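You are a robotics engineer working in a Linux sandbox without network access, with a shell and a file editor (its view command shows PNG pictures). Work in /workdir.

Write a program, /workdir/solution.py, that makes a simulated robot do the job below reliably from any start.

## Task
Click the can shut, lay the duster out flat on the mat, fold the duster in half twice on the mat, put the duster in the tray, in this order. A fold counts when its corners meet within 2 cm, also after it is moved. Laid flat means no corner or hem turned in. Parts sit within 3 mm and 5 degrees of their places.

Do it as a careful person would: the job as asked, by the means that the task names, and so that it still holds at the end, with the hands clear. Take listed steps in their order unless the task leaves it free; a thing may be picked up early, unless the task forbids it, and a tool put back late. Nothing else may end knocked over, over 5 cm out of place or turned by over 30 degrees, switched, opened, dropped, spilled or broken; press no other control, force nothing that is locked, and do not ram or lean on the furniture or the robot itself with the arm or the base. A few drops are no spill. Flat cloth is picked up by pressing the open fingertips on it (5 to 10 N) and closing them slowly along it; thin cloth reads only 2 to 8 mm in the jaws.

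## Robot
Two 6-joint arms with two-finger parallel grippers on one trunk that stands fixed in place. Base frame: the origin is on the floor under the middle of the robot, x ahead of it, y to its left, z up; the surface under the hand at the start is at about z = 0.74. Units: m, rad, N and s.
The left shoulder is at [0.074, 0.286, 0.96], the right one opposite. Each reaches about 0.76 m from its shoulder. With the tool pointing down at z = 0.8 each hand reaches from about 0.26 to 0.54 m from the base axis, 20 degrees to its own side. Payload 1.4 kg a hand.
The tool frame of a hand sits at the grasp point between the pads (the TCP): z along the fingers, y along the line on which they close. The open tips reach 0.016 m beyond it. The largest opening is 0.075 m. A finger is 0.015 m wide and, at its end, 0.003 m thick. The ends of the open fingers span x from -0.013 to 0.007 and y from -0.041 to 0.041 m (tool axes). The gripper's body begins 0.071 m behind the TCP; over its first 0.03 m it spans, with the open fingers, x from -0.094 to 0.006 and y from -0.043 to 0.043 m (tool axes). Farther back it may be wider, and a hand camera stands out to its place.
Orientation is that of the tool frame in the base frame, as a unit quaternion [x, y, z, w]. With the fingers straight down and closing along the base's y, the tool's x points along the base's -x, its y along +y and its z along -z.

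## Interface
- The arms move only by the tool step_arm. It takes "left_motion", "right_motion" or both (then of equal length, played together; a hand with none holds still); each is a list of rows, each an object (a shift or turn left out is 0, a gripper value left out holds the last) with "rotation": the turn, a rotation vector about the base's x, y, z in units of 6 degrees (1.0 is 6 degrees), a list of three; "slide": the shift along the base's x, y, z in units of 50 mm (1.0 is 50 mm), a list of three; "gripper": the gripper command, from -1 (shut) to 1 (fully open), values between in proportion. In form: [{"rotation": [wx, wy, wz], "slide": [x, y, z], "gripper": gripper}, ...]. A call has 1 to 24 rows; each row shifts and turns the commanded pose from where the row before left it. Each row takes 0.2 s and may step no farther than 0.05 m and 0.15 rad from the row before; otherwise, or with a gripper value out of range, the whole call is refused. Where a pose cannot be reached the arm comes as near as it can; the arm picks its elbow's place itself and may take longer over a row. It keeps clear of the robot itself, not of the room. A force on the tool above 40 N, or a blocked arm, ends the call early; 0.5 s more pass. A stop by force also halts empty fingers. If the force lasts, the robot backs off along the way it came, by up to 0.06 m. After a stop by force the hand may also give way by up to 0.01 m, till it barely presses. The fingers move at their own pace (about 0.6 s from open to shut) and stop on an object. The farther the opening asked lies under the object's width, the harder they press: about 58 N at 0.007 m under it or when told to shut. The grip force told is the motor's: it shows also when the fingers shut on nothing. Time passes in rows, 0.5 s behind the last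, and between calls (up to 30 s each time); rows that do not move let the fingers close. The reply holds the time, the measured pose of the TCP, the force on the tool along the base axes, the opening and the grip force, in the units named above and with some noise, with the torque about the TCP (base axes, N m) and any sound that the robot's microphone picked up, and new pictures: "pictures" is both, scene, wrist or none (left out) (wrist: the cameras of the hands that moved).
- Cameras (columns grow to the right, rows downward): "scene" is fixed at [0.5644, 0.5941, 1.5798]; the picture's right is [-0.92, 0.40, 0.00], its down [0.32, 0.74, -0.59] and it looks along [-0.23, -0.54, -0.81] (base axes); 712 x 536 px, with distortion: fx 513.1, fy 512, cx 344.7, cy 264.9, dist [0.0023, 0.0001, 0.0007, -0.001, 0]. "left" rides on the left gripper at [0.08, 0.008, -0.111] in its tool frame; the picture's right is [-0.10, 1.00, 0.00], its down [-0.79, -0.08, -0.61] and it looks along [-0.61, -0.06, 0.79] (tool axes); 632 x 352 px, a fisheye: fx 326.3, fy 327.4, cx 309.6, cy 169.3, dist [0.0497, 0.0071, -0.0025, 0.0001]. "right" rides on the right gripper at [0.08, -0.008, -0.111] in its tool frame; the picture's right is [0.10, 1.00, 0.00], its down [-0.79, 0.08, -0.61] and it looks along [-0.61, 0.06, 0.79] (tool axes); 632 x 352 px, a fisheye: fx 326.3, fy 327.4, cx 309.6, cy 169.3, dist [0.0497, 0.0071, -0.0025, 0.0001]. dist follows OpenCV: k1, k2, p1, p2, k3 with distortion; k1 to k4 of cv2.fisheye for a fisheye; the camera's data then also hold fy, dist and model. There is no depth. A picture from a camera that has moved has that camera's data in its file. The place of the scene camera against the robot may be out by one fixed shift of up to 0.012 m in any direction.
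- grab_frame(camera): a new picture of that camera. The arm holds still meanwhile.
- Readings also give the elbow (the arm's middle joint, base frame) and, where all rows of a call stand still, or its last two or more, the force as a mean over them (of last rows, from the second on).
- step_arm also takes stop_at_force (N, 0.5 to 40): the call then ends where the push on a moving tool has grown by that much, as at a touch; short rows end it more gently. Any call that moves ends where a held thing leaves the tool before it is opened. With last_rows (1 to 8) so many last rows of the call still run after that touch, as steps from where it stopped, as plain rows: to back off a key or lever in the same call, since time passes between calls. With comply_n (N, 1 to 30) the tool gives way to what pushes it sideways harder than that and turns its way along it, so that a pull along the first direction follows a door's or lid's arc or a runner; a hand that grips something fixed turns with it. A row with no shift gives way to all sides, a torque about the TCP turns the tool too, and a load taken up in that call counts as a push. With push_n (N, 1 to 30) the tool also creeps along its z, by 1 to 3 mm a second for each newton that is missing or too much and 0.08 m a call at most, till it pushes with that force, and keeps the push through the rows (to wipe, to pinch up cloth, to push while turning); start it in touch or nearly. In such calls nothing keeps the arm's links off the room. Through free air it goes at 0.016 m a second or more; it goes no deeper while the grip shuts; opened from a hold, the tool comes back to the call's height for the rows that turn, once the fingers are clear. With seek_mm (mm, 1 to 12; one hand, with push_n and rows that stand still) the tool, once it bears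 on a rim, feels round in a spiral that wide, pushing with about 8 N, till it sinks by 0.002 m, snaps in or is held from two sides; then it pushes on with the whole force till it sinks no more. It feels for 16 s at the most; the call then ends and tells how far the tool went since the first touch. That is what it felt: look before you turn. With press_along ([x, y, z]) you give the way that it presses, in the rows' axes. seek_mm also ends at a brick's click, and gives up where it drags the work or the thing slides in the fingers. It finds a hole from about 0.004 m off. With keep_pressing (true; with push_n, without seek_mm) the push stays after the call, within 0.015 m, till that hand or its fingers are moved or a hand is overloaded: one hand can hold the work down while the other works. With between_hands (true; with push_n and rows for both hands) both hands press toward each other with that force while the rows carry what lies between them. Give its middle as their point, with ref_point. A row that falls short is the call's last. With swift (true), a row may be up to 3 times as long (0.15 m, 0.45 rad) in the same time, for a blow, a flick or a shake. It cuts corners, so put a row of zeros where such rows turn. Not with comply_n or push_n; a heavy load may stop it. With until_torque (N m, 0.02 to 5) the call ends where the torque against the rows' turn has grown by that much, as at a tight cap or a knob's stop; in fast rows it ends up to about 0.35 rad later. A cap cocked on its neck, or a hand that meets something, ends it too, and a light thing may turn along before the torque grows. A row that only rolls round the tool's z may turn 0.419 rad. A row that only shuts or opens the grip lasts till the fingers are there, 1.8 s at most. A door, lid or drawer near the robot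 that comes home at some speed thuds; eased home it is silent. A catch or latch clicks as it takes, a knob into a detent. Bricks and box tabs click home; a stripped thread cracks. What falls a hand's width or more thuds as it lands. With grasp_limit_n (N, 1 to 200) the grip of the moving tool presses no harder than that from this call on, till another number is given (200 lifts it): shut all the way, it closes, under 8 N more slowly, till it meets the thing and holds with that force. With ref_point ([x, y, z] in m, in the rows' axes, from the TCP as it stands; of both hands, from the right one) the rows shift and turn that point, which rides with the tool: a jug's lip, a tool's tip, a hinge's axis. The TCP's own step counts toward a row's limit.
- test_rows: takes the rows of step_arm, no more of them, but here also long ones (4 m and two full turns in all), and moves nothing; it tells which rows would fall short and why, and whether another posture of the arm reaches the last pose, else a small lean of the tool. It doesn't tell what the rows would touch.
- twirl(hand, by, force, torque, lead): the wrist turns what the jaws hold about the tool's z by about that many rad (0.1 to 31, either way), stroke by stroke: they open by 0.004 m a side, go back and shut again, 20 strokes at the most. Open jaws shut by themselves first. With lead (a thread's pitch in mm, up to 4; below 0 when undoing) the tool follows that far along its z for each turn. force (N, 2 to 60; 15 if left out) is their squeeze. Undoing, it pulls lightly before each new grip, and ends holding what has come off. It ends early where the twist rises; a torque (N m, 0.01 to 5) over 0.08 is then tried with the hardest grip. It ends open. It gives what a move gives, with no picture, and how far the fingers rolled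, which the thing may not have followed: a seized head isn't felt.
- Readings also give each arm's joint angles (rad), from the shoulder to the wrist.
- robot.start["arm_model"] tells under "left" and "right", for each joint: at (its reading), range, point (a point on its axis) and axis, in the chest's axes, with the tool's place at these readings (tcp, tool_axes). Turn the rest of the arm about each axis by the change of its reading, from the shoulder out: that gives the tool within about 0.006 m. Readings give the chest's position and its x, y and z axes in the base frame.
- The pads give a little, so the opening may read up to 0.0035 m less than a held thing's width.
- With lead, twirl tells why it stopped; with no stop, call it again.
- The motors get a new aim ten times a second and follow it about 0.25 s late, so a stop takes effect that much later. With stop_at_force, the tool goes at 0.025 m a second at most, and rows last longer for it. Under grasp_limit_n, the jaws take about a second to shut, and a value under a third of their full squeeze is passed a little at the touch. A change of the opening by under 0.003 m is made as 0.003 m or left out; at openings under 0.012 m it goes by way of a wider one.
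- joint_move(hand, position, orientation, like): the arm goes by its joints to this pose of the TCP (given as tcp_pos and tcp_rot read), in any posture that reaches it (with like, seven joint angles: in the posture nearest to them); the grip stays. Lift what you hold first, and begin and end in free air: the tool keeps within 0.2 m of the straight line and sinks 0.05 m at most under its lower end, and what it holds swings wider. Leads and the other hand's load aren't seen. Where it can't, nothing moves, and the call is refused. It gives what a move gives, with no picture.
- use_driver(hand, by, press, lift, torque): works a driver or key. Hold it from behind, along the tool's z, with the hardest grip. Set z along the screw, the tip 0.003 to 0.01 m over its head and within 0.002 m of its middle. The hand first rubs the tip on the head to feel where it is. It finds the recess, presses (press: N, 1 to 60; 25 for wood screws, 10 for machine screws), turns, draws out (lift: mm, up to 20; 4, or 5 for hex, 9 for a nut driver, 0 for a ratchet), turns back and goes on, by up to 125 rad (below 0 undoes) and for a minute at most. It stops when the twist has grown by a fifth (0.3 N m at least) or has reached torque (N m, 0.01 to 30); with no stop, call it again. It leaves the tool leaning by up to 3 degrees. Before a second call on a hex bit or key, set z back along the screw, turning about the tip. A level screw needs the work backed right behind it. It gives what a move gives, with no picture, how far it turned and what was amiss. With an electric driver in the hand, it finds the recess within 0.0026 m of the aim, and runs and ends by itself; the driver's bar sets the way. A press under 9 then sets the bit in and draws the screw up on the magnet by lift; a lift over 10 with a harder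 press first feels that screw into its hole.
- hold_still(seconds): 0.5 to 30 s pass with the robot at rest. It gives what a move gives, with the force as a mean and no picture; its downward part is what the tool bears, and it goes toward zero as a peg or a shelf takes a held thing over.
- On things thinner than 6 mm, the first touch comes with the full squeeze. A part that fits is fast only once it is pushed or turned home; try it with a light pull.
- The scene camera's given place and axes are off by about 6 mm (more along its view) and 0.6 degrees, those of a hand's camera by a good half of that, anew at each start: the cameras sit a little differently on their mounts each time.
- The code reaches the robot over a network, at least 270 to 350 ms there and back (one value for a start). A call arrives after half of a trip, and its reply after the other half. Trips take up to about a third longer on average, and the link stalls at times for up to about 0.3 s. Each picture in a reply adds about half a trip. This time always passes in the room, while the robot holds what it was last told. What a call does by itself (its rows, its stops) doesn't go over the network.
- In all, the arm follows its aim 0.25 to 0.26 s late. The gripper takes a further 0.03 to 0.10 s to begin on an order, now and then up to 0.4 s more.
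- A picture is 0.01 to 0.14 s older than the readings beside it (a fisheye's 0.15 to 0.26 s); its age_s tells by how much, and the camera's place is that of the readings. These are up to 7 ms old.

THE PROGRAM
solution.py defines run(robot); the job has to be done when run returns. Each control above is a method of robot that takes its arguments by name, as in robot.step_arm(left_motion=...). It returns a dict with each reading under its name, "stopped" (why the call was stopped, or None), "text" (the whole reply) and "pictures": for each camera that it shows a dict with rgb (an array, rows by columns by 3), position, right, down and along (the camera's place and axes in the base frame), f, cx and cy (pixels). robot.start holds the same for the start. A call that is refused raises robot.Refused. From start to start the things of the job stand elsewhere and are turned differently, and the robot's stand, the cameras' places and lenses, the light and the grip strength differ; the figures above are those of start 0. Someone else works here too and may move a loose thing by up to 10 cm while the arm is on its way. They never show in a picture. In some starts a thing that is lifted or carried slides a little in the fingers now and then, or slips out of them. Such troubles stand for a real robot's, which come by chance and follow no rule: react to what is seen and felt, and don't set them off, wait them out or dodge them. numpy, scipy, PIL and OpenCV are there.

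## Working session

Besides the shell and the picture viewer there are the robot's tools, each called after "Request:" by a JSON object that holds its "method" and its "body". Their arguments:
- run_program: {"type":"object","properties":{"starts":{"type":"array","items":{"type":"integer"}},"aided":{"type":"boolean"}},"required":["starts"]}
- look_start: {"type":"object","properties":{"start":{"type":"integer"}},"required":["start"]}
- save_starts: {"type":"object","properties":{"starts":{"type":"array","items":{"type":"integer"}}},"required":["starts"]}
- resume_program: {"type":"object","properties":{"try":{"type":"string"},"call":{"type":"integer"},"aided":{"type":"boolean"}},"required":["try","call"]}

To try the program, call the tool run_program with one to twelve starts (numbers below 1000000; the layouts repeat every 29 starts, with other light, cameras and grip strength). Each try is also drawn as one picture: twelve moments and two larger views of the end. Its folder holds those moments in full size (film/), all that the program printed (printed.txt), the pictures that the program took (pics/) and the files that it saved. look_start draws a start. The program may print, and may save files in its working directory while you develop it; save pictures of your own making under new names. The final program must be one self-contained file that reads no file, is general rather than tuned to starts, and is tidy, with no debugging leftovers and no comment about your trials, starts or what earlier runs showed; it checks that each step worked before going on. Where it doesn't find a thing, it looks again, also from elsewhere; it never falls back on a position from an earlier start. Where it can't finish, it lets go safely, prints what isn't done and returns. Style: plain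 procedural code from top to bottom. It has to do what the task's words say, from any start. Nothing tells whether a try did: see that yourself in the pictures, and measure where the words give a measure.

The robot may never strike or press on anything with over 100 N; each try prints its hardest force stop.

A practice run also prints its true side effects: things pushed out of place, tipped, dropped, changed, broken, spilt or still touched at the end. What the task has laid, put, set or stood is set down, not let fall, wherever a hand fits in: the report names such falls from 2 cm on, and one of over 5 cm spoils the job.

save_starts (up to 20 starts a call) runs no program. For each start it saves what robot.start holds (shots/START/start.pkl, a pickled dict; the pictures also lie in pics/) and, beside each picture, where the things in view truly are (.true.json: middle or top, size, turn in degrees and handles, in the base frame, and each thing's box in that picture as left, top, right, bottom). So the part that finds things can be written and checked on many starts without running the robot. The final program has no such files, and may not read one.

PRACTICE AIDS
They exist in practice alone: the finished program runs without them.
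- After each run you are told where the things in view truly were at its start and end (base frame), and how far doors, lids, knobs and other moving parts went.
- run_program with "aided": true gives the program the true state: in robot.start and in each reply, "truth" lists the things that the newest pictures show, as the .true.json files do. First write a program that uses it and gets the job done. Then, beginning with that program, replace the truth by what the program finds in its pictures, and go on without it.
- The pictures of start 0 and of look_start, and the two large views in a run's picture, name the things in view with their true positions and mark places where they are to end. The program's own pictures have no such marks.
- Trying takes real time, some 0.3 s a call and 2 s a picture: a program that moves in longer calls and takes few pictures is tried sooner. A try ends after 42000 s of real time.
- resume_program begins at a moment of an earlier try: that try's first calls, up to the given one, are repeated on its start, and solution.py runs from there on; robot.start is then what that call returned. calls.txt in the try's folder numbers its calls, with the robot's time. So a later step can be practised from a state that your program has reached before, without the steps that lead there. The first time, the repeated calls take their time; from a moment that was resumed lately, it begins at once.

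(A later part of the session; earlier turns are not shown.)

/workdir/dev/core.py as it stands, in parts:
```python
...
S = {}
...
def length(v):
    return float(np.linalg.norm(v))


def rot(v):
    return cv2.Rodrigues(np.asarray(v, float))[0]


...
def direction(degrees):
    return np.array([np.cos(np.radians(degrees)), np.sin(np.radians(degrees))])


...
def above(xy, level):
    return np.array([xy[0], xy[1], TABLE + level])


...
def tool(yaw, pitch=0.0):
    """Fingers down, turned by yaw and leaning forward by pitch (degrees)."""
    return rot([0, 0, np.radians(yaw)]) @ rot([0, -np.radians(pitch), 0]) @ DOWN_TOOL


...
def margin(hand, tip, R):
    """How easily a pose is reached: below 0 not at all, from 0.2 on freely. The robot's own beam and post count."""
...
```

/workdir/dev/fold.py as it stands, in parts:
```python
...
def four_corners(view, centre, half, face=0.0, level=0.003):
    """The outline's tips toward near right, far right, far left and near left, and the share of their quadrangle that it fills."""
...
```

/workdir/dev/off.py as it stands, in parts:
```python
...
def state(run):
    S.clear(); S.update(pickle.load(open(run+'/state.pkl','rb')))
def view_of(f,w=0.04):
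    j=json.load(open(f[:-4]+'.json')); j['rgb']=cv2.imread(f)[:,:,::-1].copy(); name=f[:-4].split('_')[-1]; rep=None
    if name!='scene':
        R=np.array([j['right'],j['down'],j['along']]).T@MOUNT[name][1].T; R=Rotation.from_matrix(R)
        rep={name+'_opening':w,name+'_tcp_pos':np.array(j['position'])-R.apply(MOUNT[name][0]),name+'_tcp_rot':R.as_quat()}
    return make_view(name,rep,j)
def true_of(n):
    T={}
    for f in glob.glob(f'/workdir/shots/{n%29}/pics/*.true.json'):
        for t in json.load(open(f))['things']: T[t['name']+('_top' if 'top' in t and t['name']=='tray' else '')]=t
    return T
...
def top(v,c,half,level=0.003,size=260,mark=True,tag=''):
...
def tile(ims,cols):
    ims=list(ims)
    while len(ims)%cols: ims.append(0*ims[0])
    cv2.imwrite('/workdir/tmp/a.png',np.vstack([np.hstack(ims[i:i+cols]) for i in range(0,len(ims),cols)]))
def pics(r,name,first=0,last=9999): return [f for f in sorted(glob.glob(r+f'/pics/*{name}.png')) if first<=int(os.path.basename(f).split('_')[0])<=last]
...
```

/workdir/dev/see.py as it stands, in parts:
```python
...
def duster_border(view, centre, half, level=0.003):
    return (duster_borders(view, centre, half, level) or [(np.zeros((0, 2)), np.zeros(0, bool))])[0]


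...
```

View /workdir/tmp/a.png

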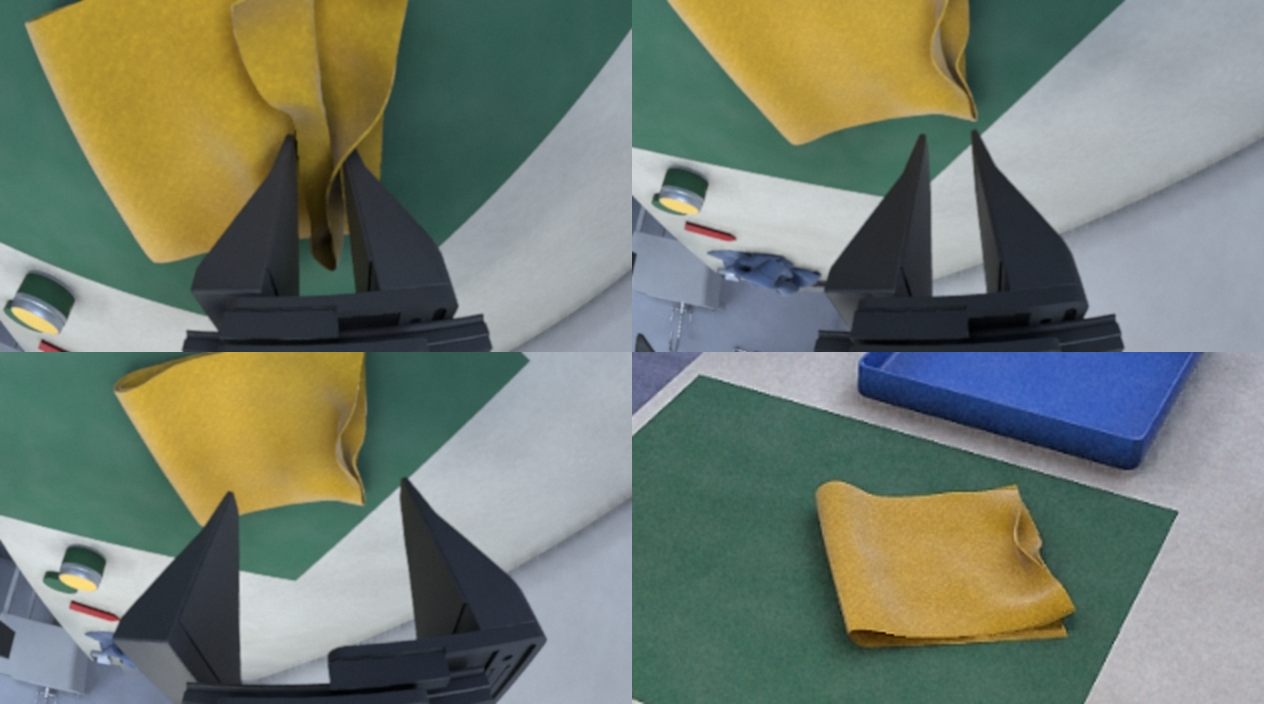

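```bash
cd /workdir/dev; cat > t4.py <<'P'
exec(open('off.py').read())
state('/workdir/runs/038_start5'); S['error']={k:0*v for k,v in S['error'].items()}
L={}
for n in range(29):
    T=true_of(n); m=T['mat']['top']; c=T['wax can']['centre'] if 'centre' in T['wax can'] else T['wax can']['middle']
    L.setdefault((round(m[0],2),round(m[1],3)),[]).append((n,round(c[0]-m[0],2),round(c[1]-m[1],2)))
def best(hand,xy,inward,tilt,yaws):
    out=[]
    for yaw in yaws:
        for pitch in np.arange(0,36,5):
            R=rot(-np.radians(tilt)*np.r_[direction(inward+90),0])@tool(yaw,pitch)
            if margin(hand,above(xy,0.0),R)>0.2: out.append(pitch); break
    return min(out) if out else None
for (mx,my),v in sorted(L.items()):
    print(mx,my,v)
    for sx in (0.27,0.30,0.33):
        x=sx+0.074
        print('    sx',sx,'L@right',best('left',(x,my-0.121),90,6,[0]),'R@right',best('right',(x,my-0.121),90,6,[0]),'R@left',best('right',(x,my+0.16),90,10,[0]),'L@left',best('left',(x,my+0.121),-90,8,[0]),'Lsweep right',best('left',(x,my-0.16),-90,8,[0]),'L@near',best('left',(sx+0.027,my-0.074),0,8,[-90]))
P
python3 t4.py
```

```text
0.36 0.005 [(28, -0.08, -0.2)]
    sx 0.27 L@right 20 R@right 0 R@left 15 L@left 0 Lsweep right 15 L@near 0
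    sx 0.3 L@right 25 R@right 0 R@left 20 L@left 0 Lsweep right 20 L@near 0
    sx 0.33 L@right 35 R@right 0 R@left 25 L@left 0 Lsweep right 25 L@near 0
0.36 0.205 [(7, -0.09, -0.23)]
    sx 0.27 L@right 0 R@right 0 R@left None L@left 0 Lsweep right 0 L@near 0
    sx 0.3 L@right 0 R@right 5 R@left None L@left 0 Lsweep right 0 L@near 0
    sx 0.33 L@right 0 R@right 10 R@left None L@left 0 Lsweep right 0 L@near 0
0.41 0.005 [(19, -0.09, -0.25)]
    sx 0.27 L@right 20 R@right 0 R@left 15 L@left 0 Lsweep right 15 L@near 0
    sx 0.3 L@right 25 R@right 0 R@left 20 L@left 0 Lsweep right 20 L@near 0
    sx 0.33 L@right 35 R@right 0 R@left 25 L@left 0 Lsweep right 25 L@near 0
0.41 0.055 [(0, -0.09, -0.21), (1, -0.11, -0.19), (10, -0.07, -0.19), (13, -0.06, -0.2), (27, -0.12, -0.2)]
    sx 0.27 L@right 5 R@right 0 R@left 35 L@left 0 Lsweep right 0 L@near 0
    sx 0.3 L@right 10 R@right 0 R@left None L@left 0 Lsweep right 5 L@near 0
    sx 0.33 L@right 20 R@right 0 R@left None L@left 0 Lsweep right 10 L@near 0
0.41 0.105 [(15, -0.2, -0.21)]
    sx 0.27 L@right 0 R@right 0 R@left None L@left 0 Lsweep right 0 L@near 0
    sx 0.3 L@right 0 R@right 0 R@left None L@left 0 Lsweep right 0 L@near 0
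    sx 0.33 L@right 5 R@right 0 R@left None L@left 0 Lsweep right 0 L@near 0
0.41 0.155 [(6, -0.12, -0.25), (8, -0.16, -0.25), (9, -0.13, -0.23), (21, -0.03, -0.38)]
    sx 0.27 L@right 0 R@right 0 R@left None L@left 0 Lsweep right 0 L@near 0
    sx 0.3 L@right 0 R@right 0 R@left None L@left 0 Lsweep right 0 L@near 0
    sx 0.33 L@right 0 R@right 0 R@left None L@left 0 Lsweep right 0 L@near 0
0.46 0.005 [(3, -0.1, -0.19), (12, -0.07, -0.36)]
    sx 0.27 L@right 20 R@right 0 R@left 15 L@left 0 Lsweep right 15 L@near 0
    sx 0.3 L@right 25 R@right 0 R@left 20 L@left 0 Lsweep right 20 L@near 0
    sx 0.33 L@right 35 R@right 0 R@left 25 L@left 0 Lsweep right 25 L@near 0
0.46 0.055 [(2, -0.08, -0.24), (16, -0.08, -0.19)]
    sx 0.27 L@right 5 R@right 0 R@left 35 L@left 0 Lsweep right 0 L@near 0
    sx 0.3 L@right 10 R@right 0 R@left None L@left 0 Lsweep right 5 L@near 0
    sx 0.33 L@right 20 R@right 0 R@left None L@left 0 Lsweep right 10 L@near 0
0.46 0.105 [(4, -0.12, -0.24), (11, -0.07, -0.26), (14, -0.17, -0.22), (17, -0.15, -0.38), (18, -0.14, -0.2), (22, -0.05, -0.19), (23, -0.15, -0.29), (25, -0.06, -0.22)]
    sx 0.27 L@right 0 R@right 0 R@left None L@left 0 Lsweep right 0 L@near 0
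    sx 0.3 L@right 0 R@right 0 R@left None L@left 0 Lsweep right 0 L@near 0
    sx 0.33 L@right 5 R@right 0 R@left None L@left 0 Lsweep right 0 L@near 0
0.46 0.205 [(5, -0.08, -0.22), (20, -0.11, -0.27), (24, -0.14, -0.23), (26, -0.14, -0.24)]
    sx 0.27 L@right 0 R@right 0 R@left None L@left 0 Lsweep right 0 L@near 0
    sx 0.3 L@right 0 R@right 5 R@left None L@left 0 Lsweep right 0 L@near 0
    sx 0.33 L@right 0 R@right 10 R@left None L@left 0 Lsweep right 0 L@near 0
```

```bash
cd /workdir/runs; ls | tr '\n' ' ' | cut -c1-2500; echo; ls 020*/ | head -20; grep -h "^can" 0[12]*/printed.txt | head -40
```

```text
003_start0 004_start0 005_start0 006_start0 007_start0 008_start0 008_start3 008_start5 009_start1 009_start3 009_start4 010_start4 011_start1 011_start3 011_start4 011_start7 012_start1 013_start1 014_start1 015_start0 015_start1 015_start2 015_start3 015_start4 015_start5 015_start6 015_start7 016_start10 016_start11 016_start12 016_start13 016_start14 016_start15 016_start8 016_start9 017_start10 017_start11 017_start12 017_start13 017_start14 017_start15 017_start8 017_start9 018_start1 018_start12 018_start3 018_start4 018_start6 018_start7 019_start0 019_start11 019_start15 019_start28 020_start0 020_start15 020_start28 021_start0 022_start0 022_start15 022_start28 023_start14 023_start16 023_start2 023_start21 023_start28 023_start7 024_start0 024_start11 024_start14 024_start19 024_start28 024_start3 024_start5 024_start8 025_start0 025_start14 025_start19 025_start3 025_start5 025_start8 026_start0 026_start11 026_start14 026_start19 026_start28 026_start5 027_start5 028_start5 029_start5 030_start5 031_start5 032_start5 033_start5 034_start5 035_start5 036_start5 037_start5 038_start5 039_start5 040_start5 041_start5 042_start5 043_start5 044_start5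 045_start5 046_start5 047_start5 048_start5 049_start5 050_start5 051_start5 052_start5 053_start5 054_start5 055_start5 056_start5 057_start5 058_start5 059_start5 

020_start0/:
calls.txt
film
film.png
pics
printed.txt
solution.py
state.pkl

020_start15/:
calls.txt
film
film.png
pics
printed.txt
solution.py
state.pkl

020_start28/:
calls.txt
can [ 0.321 -0.156] 0.7922227382659912 held [-0.005  0.001 -0.01 ]
can [ 0.211 -0.106] 0.8473537564277649 held [-0.004  0.001 -0.012]
can [ 0.319 -0.156] 0.7860861420631409 held [-0.003  0.001 -0.01 ]
can [ 0.211 -0.105] 0.8250242471694946 held [-0.004  0.001 -0.011]
can [ 0.287 -0.116] 0.7373086214065552
can [ 0.375 -0.133] 0.8898179531097412
can [ 0.371 -0.186] 0.7095844149589539
can [ 0.37  -0.225] 0.7016246318817139
can [ 0.279 -0.021] 0.7646734118461609
can [ 0.318 -0.154] 0.8120189309120178 [0.002 0.002]
can [ 0.287 -0.117] 0.7736381888389587 [0.001 0.001]
can [ 0.314 -0.24 ] 0.726560652256012 [0.001 0.001]
can [ 0.277 -0.197] 0.8274316191673279 [0.001 0.001]
can [ 0.358 -0.186] 0.8824778199195862 [0.005 0.003]
can [ 0.391 -0.018] 0.7565399408340454 [0.003 0.003]
can [ 0.242 -0.089] 0.7571657299995422 [0.002 0.004]
```

```bash
cd /workdir/dev; cat > t5.py <<'P'
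exec(open('off.py').read())
for r in sorted(glob.glob('/workdir/runs/0[12]*')):
    n=int(r.split('start')[-1])
    if int(r.split('/')[-1][:3])>26 or not os.path.exists(r+'/state.pkl'): continue
    state(r)
    if 'can' not in S or S['can'] is None or 'mat' not in S: continue
    T=true_of(n); c=T['wax can']; c=np.array(c.get('centre',c.get('middle')))[:2]-T['mat']['top'][:2]
    d=S['can']-S['mat'][:2]
    print(r.split('/')[-1], 'start',c,'then',d, 'MOVED' if length(d-c)>0.02 else '')
P
python3 t5.py | grep -c .; python3 t5.py | grep MOVED
```

```text
23
```

```bash
cd /workdir/dev; python3 t5.py; grep -l "can" ../runs/01[5-7]*/printed.txt | head -3; head -20 ../runs/017_start11/printed.txt
```

```text
023_start16 start [-0.08  -0.188] then [-0.079 -0.188] 
023_start2 start [-0.084 -0.245] then [-0.085 -0.244] 
023_start21 start [-0.034 -0.381] then [-0.036 -0.381] 
023_start7 start [-0.087 -0.228] then [-0.086 -0.23 ] 
024_start0 start [-0.089 -0.211] then [-0.09  -0.209] 
024_start14 start [-0.172 -0.219] then [-0.169 -0.217] 
024_start19 start [-0.089 -0.246] then [-0.09  -0.246] 
024_start28 start [-0.077 -0.201] then [-0.078 -0.201] 
024_start3 start [-0.098 -0.192] then [-0.098 -0.19 ] 
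024_start5 start [-0.075 -0.223] then [-0.074 -0.222] 
024_start8 start [-0.161 -0.247] then [-0.161 -0.245] 
025_start0 start [-0.089 -0.211] then [-0.086 -0.209] 
025_start14 start [-0.172 -0.219] then [-0.168 -0.219] 
025_start19 start [-0.089 -0.246] then [-0.087 -0.247] 
025_start3 start [-0.098 -0.192] then [-0.093 -0.191] 
025_start5 start [-0.075 -0.223] then [-0.075 -0.223] 
025_start8 start [-0.161 -0.247] then [-0.162 -0.243] 
026_start0 start [-0.089 -0.211] then [-0.085 -0.209] 
026_start11 start [-0.073 -0.255] then [-0.072 -0.255] 
026_start14 start [-0.172 -0.219] then [-0.169 -0.218] 
026_start19 start [-0.089 -0.246] then [-0.087 -0.245] 
026_start28 start [-0.077 -0.201] then [-0.079 -0.203] 
026_start5 start [-0.075 -0.223] then [-0.074 -0.221] 
25 4 10
k 4 b -4 z 0.756
L 0.37 [25, 25, 15, 14, 3, 37] open 1.5
shut 1.9 f 57.4
L 0.35 [14, 13, 24, 25, 6, 35] open 1.9
```

```bash
cd /workdir/runs; for r in 025_start3 025_start8 025_start0 025_start19 026_start5 026_start19 026_start14 026_start28 026_start0; do echo == $r; cut -c1-170 $r/printed.txt; done
```

```text
== 025_start3
tip [0.013 0.005] 0.766
 crept 0 0.001
hang open 0.18 top 1.211 [26, 24, 15, 13, 2, 38]
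 tail (array([0.307, 0.055]), 108, (0.08, 0.04), 0.229)
hang open 0.15 top 1.207 [26, 23, 15, 11, 6, 37]
 tail (array([0.397, 0.103]), 88, (0.08, 0.08), 0.323)
 pinch left yaw -107 lean -0 z -0.1 o 1.2
hang2 open 0.18 top 1.048 [28, 25, 12, 15, 6, 32]
 next [(array([0.398, 0.025]), (0.2, 0.16), 0.255)]
wedge open 0.50 top 0.822 [26, 23, 11, 16, 8, 31]
 pinch left yaw -6 lean -0 z -1.1 o 2.0
hang3 open 0.09 top 1.116 [29, 24, 29, 23, 36, 39]
end open 0.94 top 0.757 [29, 28, 30, 29, 40, 41]
== 025_start8
tip [0.054 0.015] 0.756
 crept 2 0.0013
hang open 0.17 top 1.201 [27, 25, 15, 13, 3, 38]
 tail (array([0.42 , 0.256]), 86, (0.08, 0.08), 0.363)
 pinch left yaw -110 lean -0 z -0.7 o 1.8
hang2 open 0.21 top 1.029 [29, 27, 24, 29, 6, 41]
 next [(array([0.321, 0.111]), (0.2, 0.25), 0.265)]
wedge open 0.63 top 0.815 [27, 23, 22, 30, 10, 40]
 pinch left yaw 6 lean -0 z 0.2 o 2.0
hang3 open 0.10 top 1.115 [28, 25, 29, 22, 36, 38]
end open 0.96 top 0.756 [29, 27, 30, 30, 40, 41]
== 025_start0
tip [0.033 0.013] 0.752
end open 0.24 top 0.808 [10, 15, 9, 11, 11, 20]
== 025_start19
tip [ 0.037 -0.017] 0.75
 crept 2 0.0008
hang open 0.17 top 1.196 [27, 25, 14, 13, 2, 38]
 tail (array([0.445, 0.098]), 106, (0.06, 0.06), 0.285)
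hang open 0.15 top 1.206 [27, 24, 15, 11, 5, 38]
 tail (array([ 0.404, -0.038]), 85, (0.08, 0.04), 0.157)
hang open 0.16 top 1.196 [26, 25, 14, 13, 3, 38]
 tail None
end open 0.46 top 0.788 [16, 12, 20, 16, 5, 30]
== 026_start5
tip [ 0.022 -0.023] 0.762
 crept 0 0.0011
hang open 0.17 top 1.218 [23, 23, 14, 16, 5, 36]
 tail (array([0.482, 0.166]), 96, (0.12, 0.08), 0.29)
 pinch left yaw -121 lean -0 z -2.0 o 2.2
hang2 open 0.15 top 1.040 [28, 25, 16, 15, 3, 37]
 next [(array([0.434, 0.191]), (0.12, 0.04), 0.259)]
wedge open 0.42 top 0.826 [26, 23, 20, 20, 4, 35]
 pinch left yaw -12 lean -0 z -0.6 o 1.9
hang3 open 0.09 top 1.116 [29, 23, 29, 23, 36, 38]
end open 0.97 top 0.755 [28, 29, 29, 30, 42, 40]
== 026_start19
tip [ 0.002 -0.   ] 0.75
 crept 3 0.0016
hang open 0.15 top 1.201 [23, 22, 14, 15, 3, 35]
 tail (array([0.358, 0.118]), 111, (0.08, 0.08), 0.286)
hang open 0.18 top 1.206 [24, 21, 16, 12, 4, 34]
 tail (array([0.335, 0.124]), 110, (0.06, 0.06), 0.298)
hang open 0.18 top 1.199 [25, 21, 15, 11, 4, 35]
 tail (array([0.399, 0.112]), 108, (0.04, 0.04), 0.297)
hang open 0.18 top 1.198 [25, 21, 16, 11, 4, 35]
 tail (array([0.408, 0.119]), 92, (0.06, 0.08), 0.302)
 pinch left yaw -109 lean -0 z -1.3 o 1.6
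hang2 open 0.14 top 1.039 [26, 27, 11, 25, 19, 37]
 next [(array([ 0.289, -0.04 ]), (0.16, 0.16), 0.247)]
wedge open 0.69 top 0.816 [25, 25, 9, 27, 23, 34]
 pinch left yaw 19 lean -0 z -0.3 o 0.0
 pinch left yaw 19 lean -0 z -0.5 o 1.1
hang3 open 0.10 top 1.112 [28, 23, 27, 22, 35, 36]
end open 0.95 top 0.758 [29, 28, 29, 28, 40, 41]
== 026_start14
tip [-0.     0.005] 0.752
 crept 2 0.0014
hang open 0.15 top 1.215 [25, 22, 14, 12, 4, 36]
 tail (array([0.415, 0.202]), 82, (0.16, 0.08), 0.333)
 pinch left yaw -107 lean -0 z -1.5 o 2.3
hang2 open 0.19 top 1.045 [29, 24, 19, 24, 8, 38]
 next [(array([0.381, 0.086]), (0.16, 0.06), 0.257)]
wedge open 0.57 top 0.829 [26, 22, 19, 27, 10, 36]
 pinch left yaw -1 lean -0 z -1.0 o 2.2
hang3 open 0.11 top 1.123 [28, 22, 29, 23, 36, 37]
end open 0.89 top 0.773 [29, 23, 29, 29, 37, 40]
== 026_start28
tip [-0.     0.002] 0.752
 crept 0 0.0004
hang open 0.16 top 1.181 [29, 28, 14, 16, 6, 42]
 tail None
end open 0.53 top 0.779 [16, 20, 18, 22, 6, 38]
== 026_start0
tip [0.001 0.002] 0.752
 crept 0 0.0004
hang open 0.17 top 1.192 [28, 25, 15, 14, 5, 39]
 tail None
end open 0.46 top 0.792 [12, 14, 22, 24, 2, 36]
```

View /workdir/runs/026_start19/film.png

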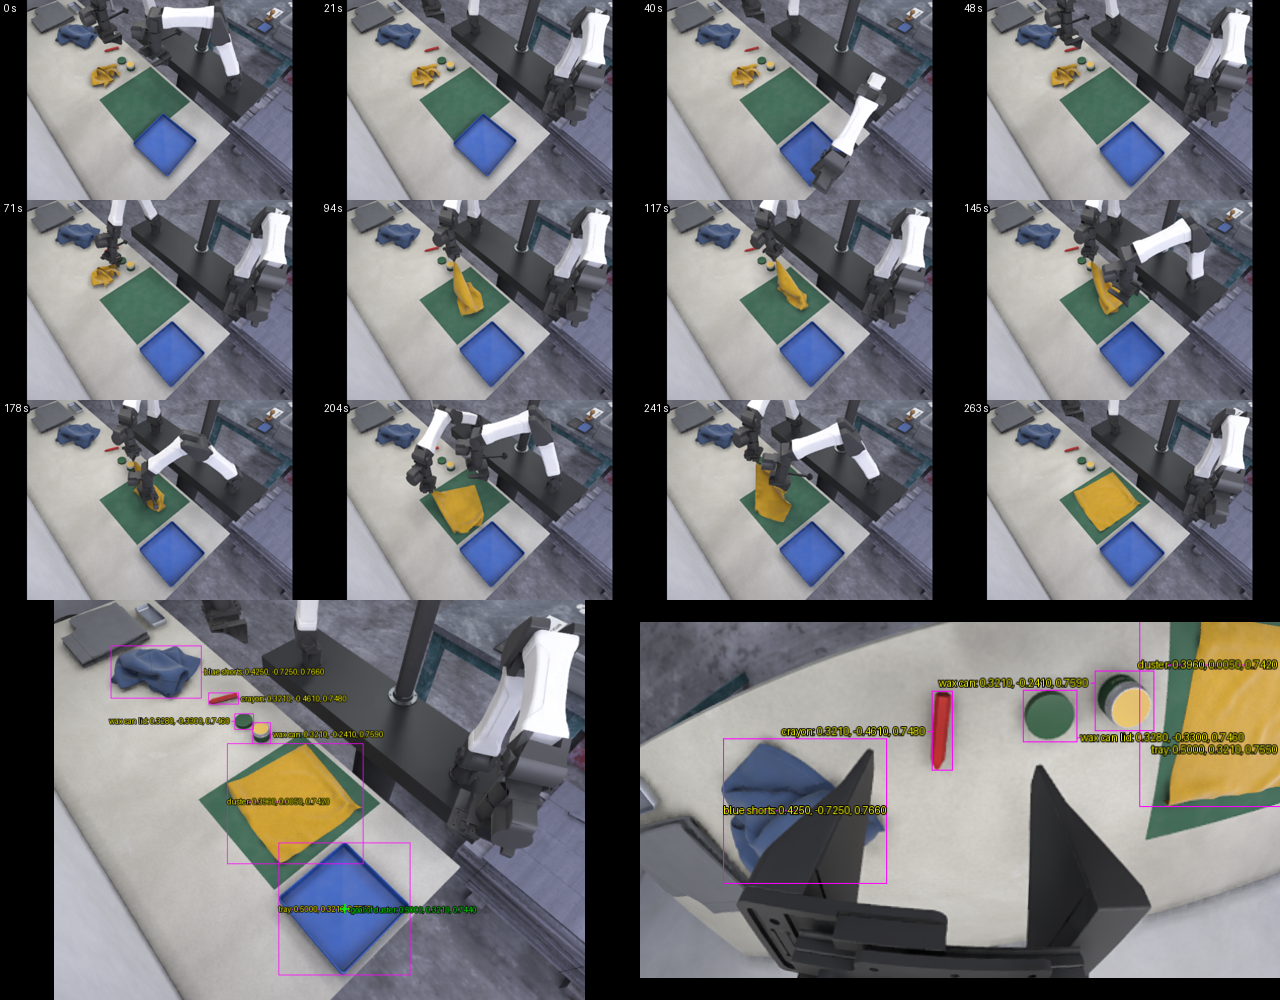

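```bash
cd /workdir/dev; cat > t6.py <<'P'
exec(open('off.py').read()); exec(open('cloth.py').read()); exec(open('fold.py').read())
ims=[]
for r,o in (('025_start3',.94),('025_start8',.96),('026_start5',.97),('026_start19',.95),('026_start14',.89),('026_start28',.53),('026_start0',.46),('025_start19',.46)):
    r='/workdir/runs/'+r; state(r); v=view_of(pics(r,'scene')[-1]); c=S['mat'][:2]
    four,fill=four_corners(v,c,0.27); b,s=duster_border(v,c,0.27)
    print(r[-11:],o,'area %.3f'%(cv2.contourArea(b.astype(np.float32))/0.297**2),'fill %.3f'%fill, four and ([round(length(four[i]['tip']-four[i-1]['tip'])*1000) for i in range(4)],[(round(k['angle']),round(k['blunt']*1000),k['hems']) for k in four]), 'centre',b.mean(0)-c)
    ims.append(top(v,c,0.27,size=315,tag=r[-11:]))
tile(ims,4)
P
python3 t6.py
```

```text
/025_start3 0.94 area 0.919 fill 0.981 ([292, 275, 297, 286], [(87, 2, (0.25, 0.25)), (87, 2, (0.25, 0.25)), (89, 3, (0.25, 0.25)), (87, 2, (0.25, 0.25))]) centre [-0.023 -0.017]
/025_start8 0.96 area 0.934 fill 0.990 ([301, 266, 295, 294], [(99, 2, (0.025, 0.25)), (91, 1, (0.25, 0.06)), (89, 4, (0.25, 0.25)), (94, 1, (0.25, 0.25))]) centre [-0.016 -0.036]
/026_start5 0.97 area 0.928 fill 1.005 ([278, 281, 293, 290], [(100, 2, (0.25, 0.25)), (90, 1, (0.25, 0.25)), (92, 2, (0.25, 0.25)), (80, 3, (0.25, 0.04))]) centre [-0.023 -0.02 ]
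026_start19 0.95 area 0.917 fill 1.025 ([278, 276, 300, 272], [(87, 4, (0.25, 0.25)), (90, 4, (0.25, 0.25)), (94, 5, (0.25, 0.25)), (102, 3, (0.25, 0.25))]) centre [-0.013 -0.002]
026_start14 0.89 area 0.858 fill 1.042 ([280, 227, 289, 289], [(85, 2, (0.16, 0.25)), (79, 4, (0.12, 0.025)), (89, 1, (0.25, 0.16)), (38, 0, (0.025, 0.25))]) centre [-0.024 -0.01 ]
026_start28 0.53 area 0.520 fill 2.137 ([331, 133, 384, 0], [(112, 4, (0.12, 0.25)), (78, 3, (0.08, 0.08)), (86, 3, (0.08, 0.12)), (86, 3, (0.08, 0.12))]) centre [-0.03  -0.007]
/026_start0 0.46 area 0.445 fill 0.000 None centre [-0.05  -0.008]
025_start19 0.46 area 0.432 fill 1.586 ([291, 130, 220, 75], [(54, 0, (0.08, 0.06)), (133, 0, (0.16, 0.12)), (110, 1, (0.08, 0.16)), (138, 0, (0.06, 0.08))]) centre [-0.017 -0.05 ]
```

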